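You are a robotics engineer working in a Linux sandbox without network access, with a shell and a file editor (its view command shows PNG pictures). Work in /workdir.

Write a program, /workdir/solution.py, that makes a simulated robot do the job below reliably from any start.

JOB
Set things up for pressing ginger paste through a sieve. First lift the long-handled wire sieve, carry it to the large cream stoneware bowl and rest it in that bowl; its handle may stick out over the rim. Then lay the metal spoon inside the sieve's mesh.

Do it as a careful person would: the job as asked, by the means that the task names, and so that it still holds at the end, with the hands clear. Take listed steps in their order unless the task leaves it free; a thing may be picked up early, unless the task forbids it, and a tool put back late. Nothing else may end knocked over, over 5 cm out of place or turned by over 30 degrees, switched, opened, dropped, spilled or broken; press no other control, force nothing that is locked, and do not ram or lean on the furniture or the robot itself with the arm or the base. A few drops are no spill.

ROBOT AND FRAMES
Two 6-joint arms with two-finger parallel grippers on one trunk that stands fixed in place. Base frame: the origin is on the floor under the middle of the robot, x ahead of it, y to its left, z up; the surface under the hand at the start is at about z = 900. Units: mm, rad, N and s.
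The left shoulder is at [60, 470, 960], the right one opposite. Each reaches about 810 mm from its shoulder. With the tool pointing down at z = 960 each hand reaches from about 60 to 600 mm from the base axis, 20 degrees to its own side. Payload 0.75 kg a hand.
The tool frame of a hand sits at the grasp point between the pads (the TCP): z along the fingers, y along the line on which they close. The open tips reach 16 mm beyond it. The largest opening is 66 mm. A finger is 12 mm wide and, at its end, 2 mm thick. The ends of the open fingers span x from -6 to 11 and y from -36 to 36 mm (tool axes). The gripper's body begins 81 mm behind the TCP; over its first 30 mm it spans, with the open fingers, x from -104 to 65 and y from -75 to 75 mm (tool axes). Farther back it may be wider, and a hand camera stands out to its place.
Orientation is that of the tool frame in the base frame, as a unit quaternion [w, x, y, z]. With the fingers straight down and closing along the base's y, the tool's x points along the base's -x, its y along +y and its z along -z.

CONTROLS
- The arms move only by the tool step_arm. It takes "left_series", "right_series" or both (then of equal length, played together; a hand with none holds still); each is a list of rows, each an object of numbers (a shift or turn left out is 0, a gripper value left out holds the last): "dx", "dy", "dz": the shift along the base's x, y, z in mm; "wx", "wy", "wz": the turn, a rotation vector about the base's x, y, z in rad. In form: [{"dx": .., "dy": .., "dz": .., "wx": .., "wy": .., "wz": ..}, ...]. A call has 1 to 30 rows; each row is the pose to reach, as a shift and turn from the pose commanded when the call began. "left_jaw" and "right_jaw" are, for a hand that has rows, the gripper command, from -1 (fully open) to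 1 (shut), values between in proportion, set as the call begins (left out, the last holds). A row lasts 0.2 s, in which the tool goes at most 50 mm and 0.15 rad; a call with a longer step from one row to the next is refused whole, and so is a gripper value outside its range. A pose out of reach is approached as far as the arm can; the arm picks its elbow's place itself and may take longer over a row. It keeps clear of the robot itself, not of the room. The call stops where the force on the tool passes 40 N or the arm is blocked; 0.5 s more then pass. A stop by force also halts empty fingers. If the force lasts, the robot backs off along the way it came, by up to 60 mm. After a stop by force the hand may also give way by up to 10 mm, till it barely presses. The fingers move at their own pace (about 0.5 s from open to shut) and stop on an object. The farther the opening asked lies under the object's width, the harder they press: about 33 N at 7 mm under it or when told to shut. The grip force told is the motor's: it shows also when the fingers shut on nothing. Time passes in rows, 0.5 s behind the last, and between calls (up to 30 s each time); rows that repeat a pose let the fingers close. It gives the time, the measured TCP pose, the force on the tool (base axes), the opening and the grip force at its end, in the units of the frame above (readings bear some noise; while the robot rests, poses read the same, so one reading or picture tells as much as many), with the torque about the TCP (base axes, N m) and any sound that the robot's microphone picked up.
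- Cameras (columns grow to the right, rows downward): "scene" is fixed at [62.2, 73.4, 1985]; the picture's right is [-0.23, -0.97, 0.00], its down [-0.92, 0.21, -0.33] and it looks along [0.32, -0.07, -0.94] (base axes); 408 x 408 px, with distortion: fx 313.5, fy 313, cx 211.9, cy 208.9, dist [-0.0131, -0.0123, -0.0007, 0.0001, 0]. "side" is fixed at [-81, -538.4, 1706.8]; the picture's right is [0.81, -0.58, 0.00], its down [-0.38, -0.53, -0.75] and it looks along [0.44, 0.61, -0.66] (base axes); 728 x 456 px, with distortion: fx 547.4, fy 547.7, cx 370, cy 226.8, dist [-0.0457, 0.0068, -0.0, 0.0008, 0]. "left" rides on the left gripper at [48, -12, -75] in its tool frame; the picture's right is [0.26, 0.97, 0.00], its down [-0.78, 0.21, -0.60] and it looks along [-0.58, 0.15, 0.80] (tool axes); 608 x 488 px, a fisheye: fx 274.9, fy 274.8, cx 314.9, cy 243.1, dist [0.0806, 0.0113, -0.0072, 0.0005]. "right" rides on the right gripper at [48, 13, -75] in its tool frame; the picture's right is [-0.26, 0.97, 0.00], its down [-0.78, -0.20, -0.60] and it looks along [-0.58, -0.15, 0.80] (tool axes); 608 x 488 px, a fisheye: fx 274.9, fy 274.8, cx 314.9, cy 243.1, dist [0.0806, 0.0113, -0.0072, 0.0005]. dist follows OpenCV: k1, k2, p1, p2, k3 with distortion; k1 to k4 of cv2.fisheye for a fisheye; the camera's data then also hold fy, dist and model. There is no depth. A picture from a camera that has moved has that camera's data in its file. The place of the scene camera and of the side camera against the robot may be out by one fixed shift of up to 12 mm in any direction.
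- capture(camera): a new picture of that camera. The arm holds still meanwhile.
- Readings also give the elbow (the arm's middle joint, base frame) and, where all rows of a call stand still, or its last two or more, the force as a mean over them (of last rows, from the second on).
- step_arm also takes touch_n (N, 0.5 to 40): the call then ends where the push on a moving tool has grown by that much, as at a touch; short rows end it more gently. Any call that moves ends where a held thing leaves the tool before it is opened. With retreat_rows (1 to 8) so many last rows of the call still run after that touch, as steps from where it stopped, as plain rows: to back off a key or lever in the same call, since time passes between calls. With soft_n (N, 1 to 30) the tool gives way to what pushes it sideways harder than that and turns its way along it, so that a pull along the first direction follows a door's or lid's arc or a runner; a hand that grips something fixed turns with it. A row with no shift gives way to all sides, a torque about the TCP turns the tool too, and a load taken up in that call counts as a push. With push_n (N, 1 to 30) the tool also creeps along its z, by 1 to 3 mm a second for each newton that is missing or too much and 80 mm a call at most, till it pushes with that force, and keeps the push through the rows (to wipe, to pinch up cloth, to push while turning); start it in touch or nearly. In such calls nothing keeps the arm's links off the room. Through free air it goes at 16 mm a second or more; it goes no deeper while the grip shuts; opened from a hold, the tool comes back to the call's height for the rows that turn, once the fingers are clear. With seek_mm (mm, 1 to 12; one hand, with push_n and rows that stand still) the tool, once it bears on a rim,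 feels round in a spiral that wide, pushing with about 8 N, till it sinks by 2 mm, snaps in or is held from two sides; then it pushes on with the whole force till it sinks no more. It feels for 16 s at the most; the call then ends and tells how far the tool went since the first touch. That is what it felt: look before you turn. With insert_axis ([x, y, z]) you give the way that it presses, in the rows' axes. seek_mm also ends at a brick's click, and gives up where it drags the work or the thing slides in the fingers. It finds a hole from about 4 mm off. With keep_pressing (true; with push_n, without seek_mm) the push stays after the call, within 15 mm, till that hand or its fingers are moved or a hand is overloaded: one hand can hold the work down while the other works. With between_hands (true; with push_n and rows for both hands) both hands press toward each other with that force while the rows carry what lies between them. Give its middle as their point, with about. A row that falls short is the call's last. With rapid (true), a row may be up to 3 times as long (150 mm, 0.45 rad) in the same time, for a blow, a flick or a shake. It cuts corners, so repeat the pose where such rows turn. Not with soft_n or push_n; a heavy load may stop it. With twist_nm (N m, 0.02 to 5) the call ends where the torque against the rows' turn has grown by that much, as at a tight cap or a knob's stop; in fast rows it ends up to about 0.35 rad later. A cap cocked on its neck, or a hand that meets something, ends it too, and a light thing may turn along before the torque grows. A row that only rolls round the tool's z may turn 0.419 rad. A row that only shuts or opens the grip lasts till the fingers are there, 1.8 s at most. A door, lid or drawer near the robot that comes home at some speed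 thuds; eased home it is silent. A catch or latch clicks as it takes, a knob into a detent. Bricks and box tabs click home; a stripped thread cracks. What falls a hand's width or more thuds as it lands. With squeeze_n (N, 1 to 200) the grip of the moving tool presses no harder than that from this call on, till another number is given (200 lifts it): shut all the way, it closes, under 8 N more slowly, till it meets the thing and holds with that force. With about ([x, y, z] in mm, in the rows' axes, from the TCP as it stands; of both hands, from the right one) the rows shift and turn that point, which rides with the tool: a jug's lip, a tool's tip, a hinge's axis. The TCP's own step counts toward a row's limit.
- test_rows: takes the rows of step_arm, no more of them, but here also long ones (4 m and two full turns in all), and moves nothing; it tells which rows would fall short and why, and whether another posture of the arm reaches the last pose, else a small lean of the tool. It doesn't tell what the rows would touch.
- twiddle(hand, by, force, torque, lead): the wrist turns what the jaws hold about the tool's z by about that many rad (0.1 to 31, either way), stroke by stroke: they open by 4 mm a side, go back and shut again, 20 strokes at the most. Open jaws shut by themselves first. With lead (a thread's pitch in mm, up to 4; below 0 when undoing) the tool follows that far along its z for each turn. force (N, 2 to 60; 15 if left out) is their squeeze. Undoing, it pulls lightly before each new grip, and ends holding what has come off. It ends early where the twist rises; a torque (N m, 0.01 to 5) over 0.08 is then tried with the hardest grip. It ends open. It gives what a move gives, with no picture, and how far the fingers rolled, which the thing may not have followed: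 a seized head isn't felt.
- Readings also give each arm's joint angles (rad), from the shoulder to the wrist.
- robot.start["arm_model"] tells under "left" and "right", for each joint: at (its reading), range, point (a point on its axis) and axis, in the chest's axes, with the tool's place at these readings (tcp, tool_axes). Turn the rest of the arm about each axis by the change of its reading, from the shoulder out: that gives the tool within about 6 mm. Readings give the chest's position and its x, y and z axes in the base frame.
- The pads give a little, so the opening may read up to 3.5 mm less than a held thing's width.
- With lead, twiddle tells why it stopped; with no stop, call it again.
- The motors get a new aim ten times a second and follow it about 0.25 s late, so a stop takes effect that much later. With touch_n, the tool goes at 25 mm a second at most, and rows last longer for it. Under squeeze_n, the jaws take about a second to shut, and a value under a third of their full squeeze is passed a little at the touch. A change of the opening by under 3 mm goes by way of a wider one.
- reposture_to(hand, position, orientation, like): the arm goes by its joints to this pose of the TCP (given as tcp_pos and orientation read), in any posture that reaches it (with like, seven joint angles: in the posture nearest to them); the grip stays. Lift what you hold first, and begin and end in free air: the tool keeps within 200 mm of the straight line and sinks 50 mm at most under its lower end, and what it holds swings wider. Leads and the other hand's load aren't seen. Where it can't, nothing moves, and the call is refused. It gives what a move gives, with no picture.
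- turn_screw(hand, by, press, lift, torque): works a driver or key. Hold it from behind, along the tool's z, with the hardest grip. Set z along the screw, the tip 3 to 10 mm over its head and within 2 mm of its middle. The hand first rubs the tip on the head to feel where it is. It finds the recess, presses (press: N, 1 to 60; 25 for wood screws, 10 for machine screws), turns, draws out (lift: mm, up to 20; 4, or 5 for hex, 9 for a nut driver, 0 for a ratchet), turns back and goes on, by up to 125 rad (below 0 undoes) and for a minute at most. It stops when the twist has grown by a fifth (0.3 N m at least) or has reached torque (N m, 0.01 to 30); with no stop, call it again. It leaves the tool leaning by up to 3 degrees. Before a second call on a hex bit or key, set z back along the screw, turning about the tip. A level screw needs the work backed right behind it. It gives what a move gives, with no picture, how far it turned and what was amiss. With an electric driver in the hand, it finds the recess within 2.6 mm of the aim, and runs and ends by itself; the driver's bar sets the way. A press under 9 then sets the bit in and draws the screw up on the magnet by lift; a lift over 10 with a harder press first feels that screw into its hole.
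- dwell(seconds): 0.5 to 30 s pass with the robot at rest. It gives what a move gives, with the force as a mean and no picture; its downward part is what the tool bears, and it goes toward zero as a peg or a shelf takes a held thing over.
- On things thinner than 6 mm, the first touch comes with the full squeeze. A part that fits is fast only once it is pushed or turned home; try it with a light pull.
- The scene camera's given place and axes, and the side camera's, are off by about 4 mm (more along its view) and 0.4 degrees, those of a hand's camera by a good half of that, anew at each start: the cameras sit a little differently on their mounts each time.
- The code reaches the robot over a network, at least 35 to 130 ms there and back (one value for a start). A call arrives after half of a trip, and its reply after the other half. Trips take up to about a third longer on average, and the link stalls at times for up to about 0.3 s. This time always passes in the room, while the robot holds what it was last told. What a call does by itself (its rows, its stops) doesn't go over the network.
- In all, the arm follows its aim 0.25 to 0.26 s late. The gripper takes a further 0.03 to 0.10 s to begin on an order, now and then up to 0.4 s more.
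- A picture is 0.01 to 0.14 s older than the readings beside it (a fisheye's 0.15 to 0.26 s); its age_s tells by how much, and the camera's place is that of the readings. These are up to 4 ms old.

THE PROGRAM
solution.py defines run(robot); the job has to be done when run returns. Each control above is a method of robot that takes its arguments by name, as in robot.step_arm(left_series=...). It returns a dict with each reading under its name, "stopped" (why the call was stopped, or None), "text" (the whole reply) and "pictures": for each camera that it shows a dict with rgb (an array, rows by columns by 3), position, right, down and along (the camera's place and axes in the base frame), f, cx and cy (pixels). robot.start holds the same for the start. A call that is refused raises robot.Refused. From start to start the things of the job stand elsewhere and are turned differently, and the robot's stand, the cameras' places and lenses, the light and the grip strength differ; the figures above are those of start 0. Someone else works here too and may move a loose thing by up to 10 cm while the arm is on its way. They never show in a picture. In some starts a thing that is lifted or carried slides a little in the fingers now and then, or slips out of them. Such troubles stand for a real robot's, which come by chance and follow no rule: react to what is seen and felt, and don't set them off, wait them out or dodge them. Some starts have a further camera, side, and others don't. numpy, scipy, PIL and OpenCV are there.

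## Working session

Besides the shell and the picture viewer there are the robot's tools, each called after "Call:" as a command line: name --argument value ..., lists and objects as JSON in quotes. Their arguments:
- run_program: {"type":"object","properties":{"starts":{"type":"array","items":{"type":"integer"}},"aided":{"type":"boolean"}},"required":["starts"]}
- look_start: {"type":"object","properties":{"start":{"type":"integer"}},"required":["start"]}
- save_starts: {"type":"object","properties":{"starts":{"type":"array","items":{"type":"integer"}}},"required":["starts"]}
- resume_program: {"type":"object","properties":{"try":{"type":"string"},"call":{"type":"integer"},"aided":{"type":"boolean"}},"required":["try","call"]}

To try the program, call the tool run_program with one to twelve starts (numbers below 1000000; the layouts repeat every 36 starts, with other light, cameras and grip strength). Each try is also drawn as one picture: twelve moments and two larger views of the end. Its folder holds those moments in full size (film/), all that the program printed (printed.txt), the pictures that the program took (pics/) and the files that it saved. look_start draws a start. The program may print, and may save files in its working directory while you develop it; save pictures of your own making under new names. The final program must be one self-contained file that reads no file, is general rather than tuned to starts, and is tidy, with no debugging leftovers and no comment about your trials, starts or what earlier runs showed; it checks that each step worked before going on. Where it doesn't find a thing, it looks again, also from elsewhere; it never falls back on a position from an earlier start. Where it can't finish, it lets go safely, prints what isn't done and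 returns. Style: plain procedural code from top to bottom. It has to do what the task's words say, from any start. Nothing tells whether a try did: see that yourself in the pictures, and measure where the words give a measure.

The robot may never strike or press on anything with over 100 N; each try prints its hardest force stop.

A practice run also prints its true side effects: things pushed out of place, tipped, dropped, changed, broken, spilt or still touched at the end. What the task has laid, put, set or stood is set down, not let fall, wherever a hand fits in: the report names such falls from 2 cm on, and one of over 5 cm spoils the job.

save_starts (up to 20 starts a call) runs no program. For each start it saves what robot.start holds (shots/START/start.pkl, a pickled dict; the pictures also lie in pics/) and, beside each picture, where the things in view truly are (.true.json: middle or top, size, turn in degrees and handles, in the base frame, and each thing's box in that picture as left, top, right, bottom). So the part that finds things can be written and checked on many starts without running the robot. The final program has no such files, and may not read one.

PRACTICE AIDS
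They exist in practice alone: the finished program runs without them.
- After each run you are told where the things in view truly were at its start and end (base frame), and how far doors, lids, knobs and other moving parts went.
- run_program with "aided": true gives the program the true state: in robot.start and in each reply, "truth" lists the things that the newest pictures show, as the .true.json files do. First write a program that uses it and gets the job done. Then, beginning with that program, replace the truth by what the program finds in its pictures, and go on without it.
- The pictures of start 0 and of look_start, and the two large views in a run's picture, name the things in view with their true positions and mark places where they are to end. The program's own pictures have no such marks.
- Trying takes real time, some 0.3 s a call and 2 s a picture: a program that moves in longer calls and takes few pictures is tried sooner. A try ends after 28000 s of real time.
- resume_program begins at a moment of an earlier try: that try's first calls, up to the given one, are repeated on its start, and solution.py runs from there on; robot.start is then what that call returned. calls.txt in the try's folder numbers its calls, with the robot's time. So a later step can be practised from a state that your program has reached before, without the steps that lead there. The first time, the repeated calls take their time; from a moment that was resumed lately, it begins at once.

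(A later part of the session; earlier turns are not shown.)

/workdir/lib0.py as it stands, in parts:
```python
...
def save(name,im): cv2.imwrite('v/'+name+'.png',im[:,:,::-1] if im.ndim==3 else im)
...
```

View /workdir/v/b.png

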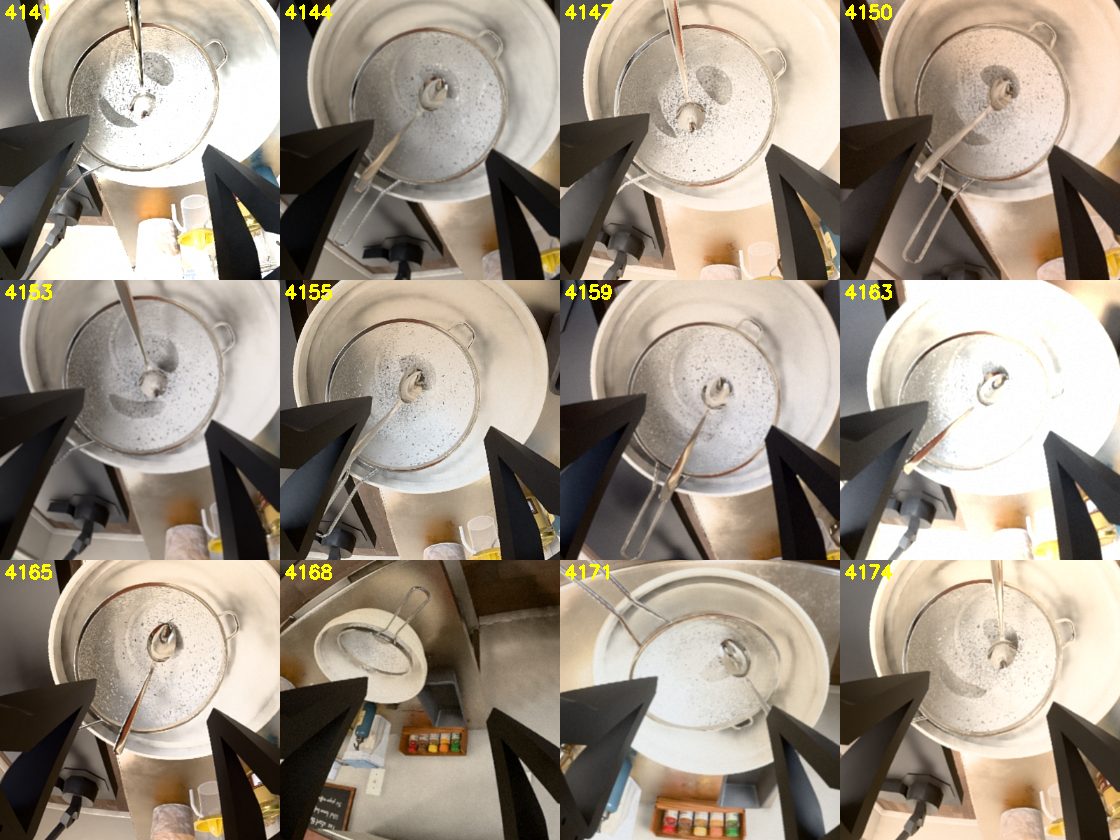

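View /workdir/runs/074_start4168/film.png

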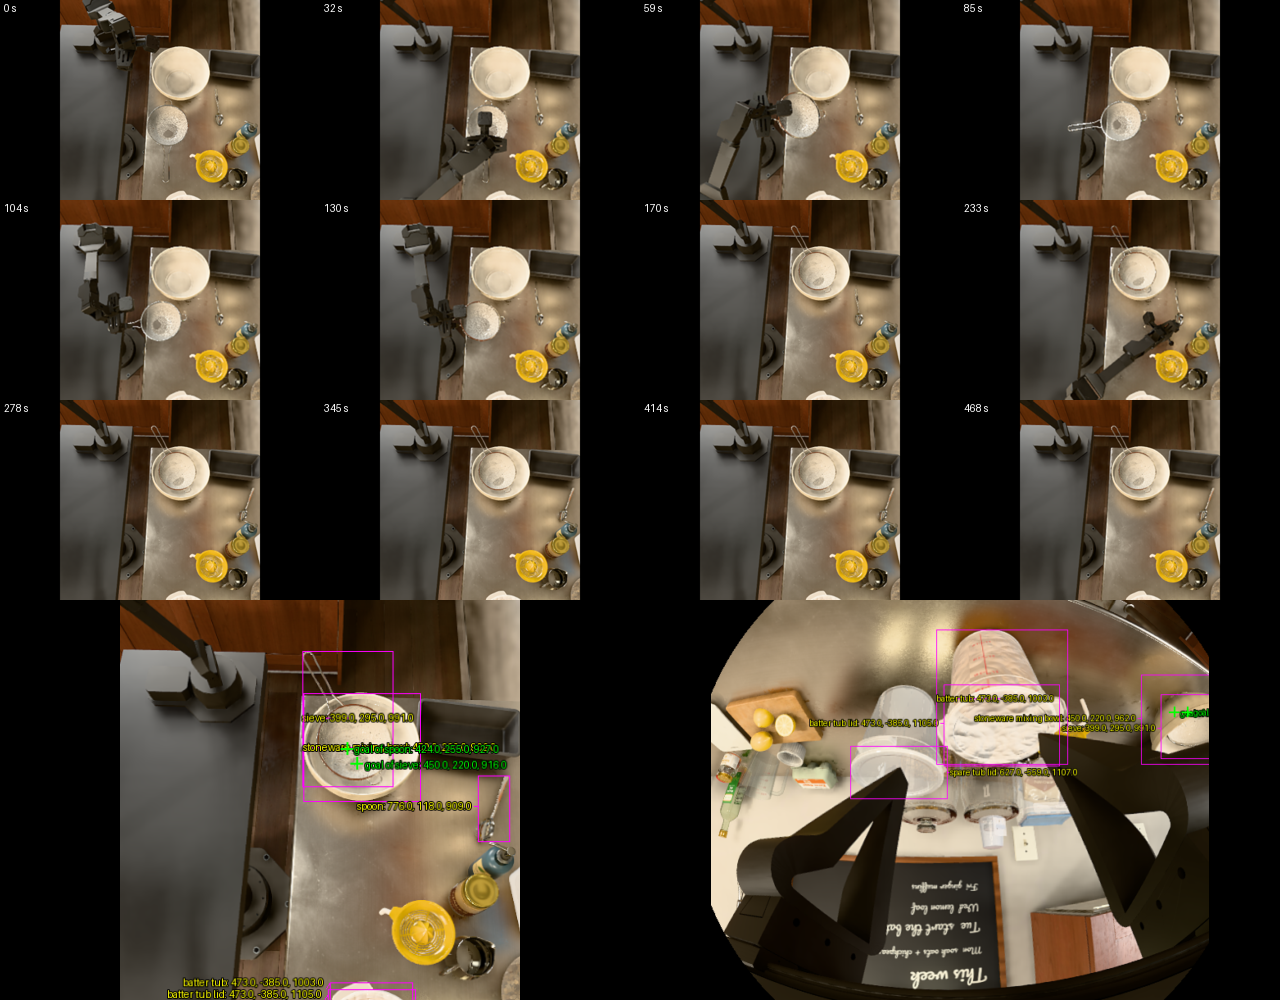

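```bash
cd /workdir && python - <<'E'
from PIL import Image, ImageDraw
import glob,os
P=sorted(glob.glob('runs/074_start4171/pics/*.png'))
fs=[p for p in P if p.endswith('scene.png')][-1:]+[p for p in P if p.endswith('side.png')][-1:]+P[-2:]
fs+=[f'runs/074_start4168/pics/{n}.png' for n in ('113_scene','129_right','136_right','157_scene')]
W=Image.new('RGB',(4*500,2*450))
for i,f in enumerate(fs):
    im=Image.open(f).convert('RGB'); im.thumbnail((500,450))
    ImageDraw.Draw(im).text((3,3),f[14:18]+' '+os.path.basename(f),fill='yellow')
    W.paste(im,((i%4)*500,(i//4)*450))
W.save('v/a.png')
E
sed -n 118,136p runs/074_start4168/calls.txt | tr '\n' ';'; cmp solution.py v/sol_clean_074.py && cmp solution.py runs/074_start4174/solution.py && echo same; python -m pyflakes solution.py; grep -n "#" solution.py
```

```text
118 230.5 s step_arm;119 232.6 s step_arm;120 235.0 s step_arm;121 237.5 s step_arm;122 239.7 s step_arm;123 241.8 s step_arm;124 244.2 s step_arm;125 245.9 s step_arm;126 248.7 s step_arm;127 251.2 s step_arm;128 253.2 s step_arm;129 256.8 s step_arm;130 260.9 s step_arm;131 261.1 s capture;132 261.2 s capture;133 262.9 s capture;134 263.2 s capture;135 278.0 s capture;136 278.2 s capture;same
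17:# From shoulder to wrist; beyond the easy stretch, joint friction can pass for a push.
26:# Poses and shapes
77:# Seeing
223:# What things look like
244:CLUTTER = {  # colour range, model, solid shape, span of the turns to try
264:# The sieve stands on its mesh, or has tipped onto its handle, or the handle hangs over the counter's edge.
290:# Finding things in the whole room
312:    value = np.maximum(each.mean(0), each.max(0) - 0.11)  # an arm may hide the sieve from one of the cameras
330:    return pose, score + 0.07  # the bowl's own rim leaves less calm round it
409:# Planning
416:ARM_RADII = np.array([22, 22, 22, 22, 22, 22, 24, 34, 42, 42, 38, 34, 34, 34])  # from the wrist toward the shoulder
417:LEANING = 45.0  # angle of the hand to the sieve at which the end of the handle bears on the hand
418:HANDLE_ASIDE = {"right": 180, "left": 125}  # yaw of a handle laid by that hand at which the left arm can reach past it
606:        drop = job["bowl"][2] + 15 - chain(rests, grip)[:, 2]  # what the mesh has yet to go when the fingers meet the rim
609:    rests = spoon_across(job["sieve"], side, slope, 0)  # far round from the handle the rim is low, and the stem slides out
680:    cost += 1000 * (abs(wrap(head[3] - ahead)) < 35)  # the stem lies where the hand would
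700:    final = by_handle(name, grips) if name == "sieve" else grips[:, 0] > -25  # by rim or tail, a thing is only shifted
741:# Moving
851:# Looking
868:    if score < least and len(views) > 1:  # a parked arm may block the side camera
1017:# Handling
1105:    for _ in range(2 * pinch):  # the lower finger slides under the rim of the head, at the full stretch of the arm
1129:    if pinching(name, grip):  # too weak a hold for a way through the air
1172:        if name == "spoon":  # hanging head down, it touches early and has to turn in an eased grip
python3.13: No module named pyflakes
```

View /workdir/v/a.png

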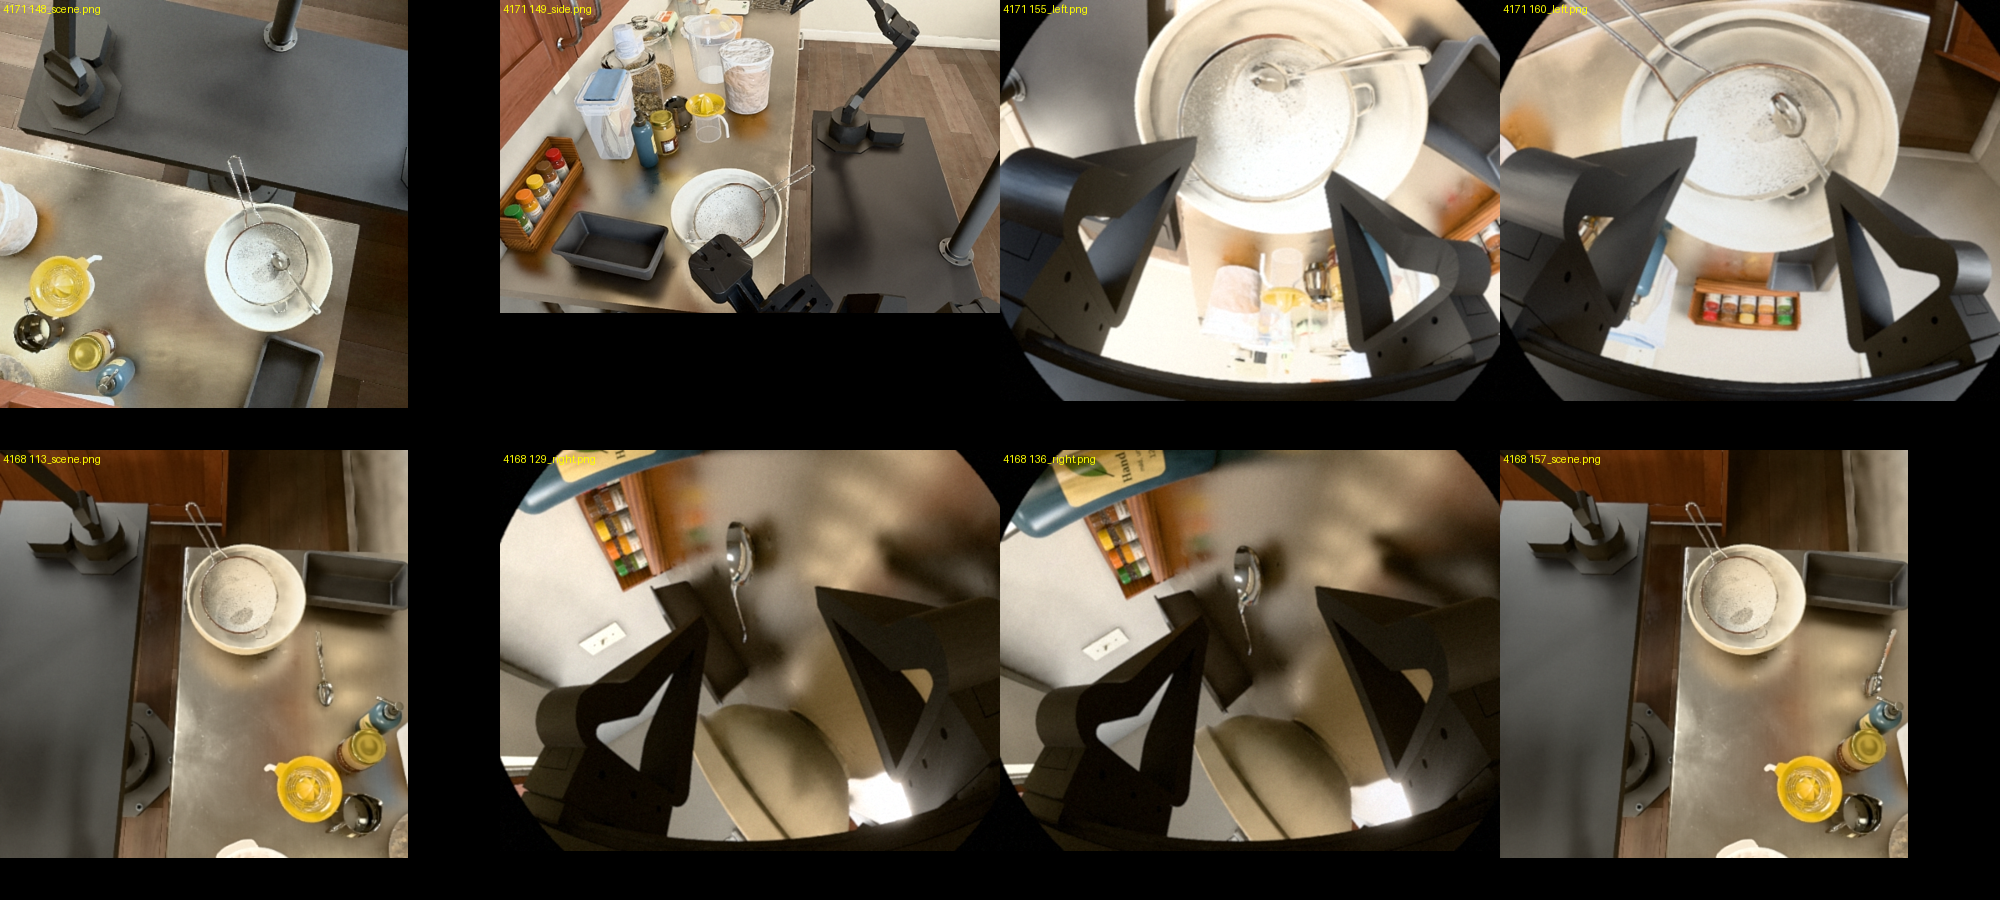

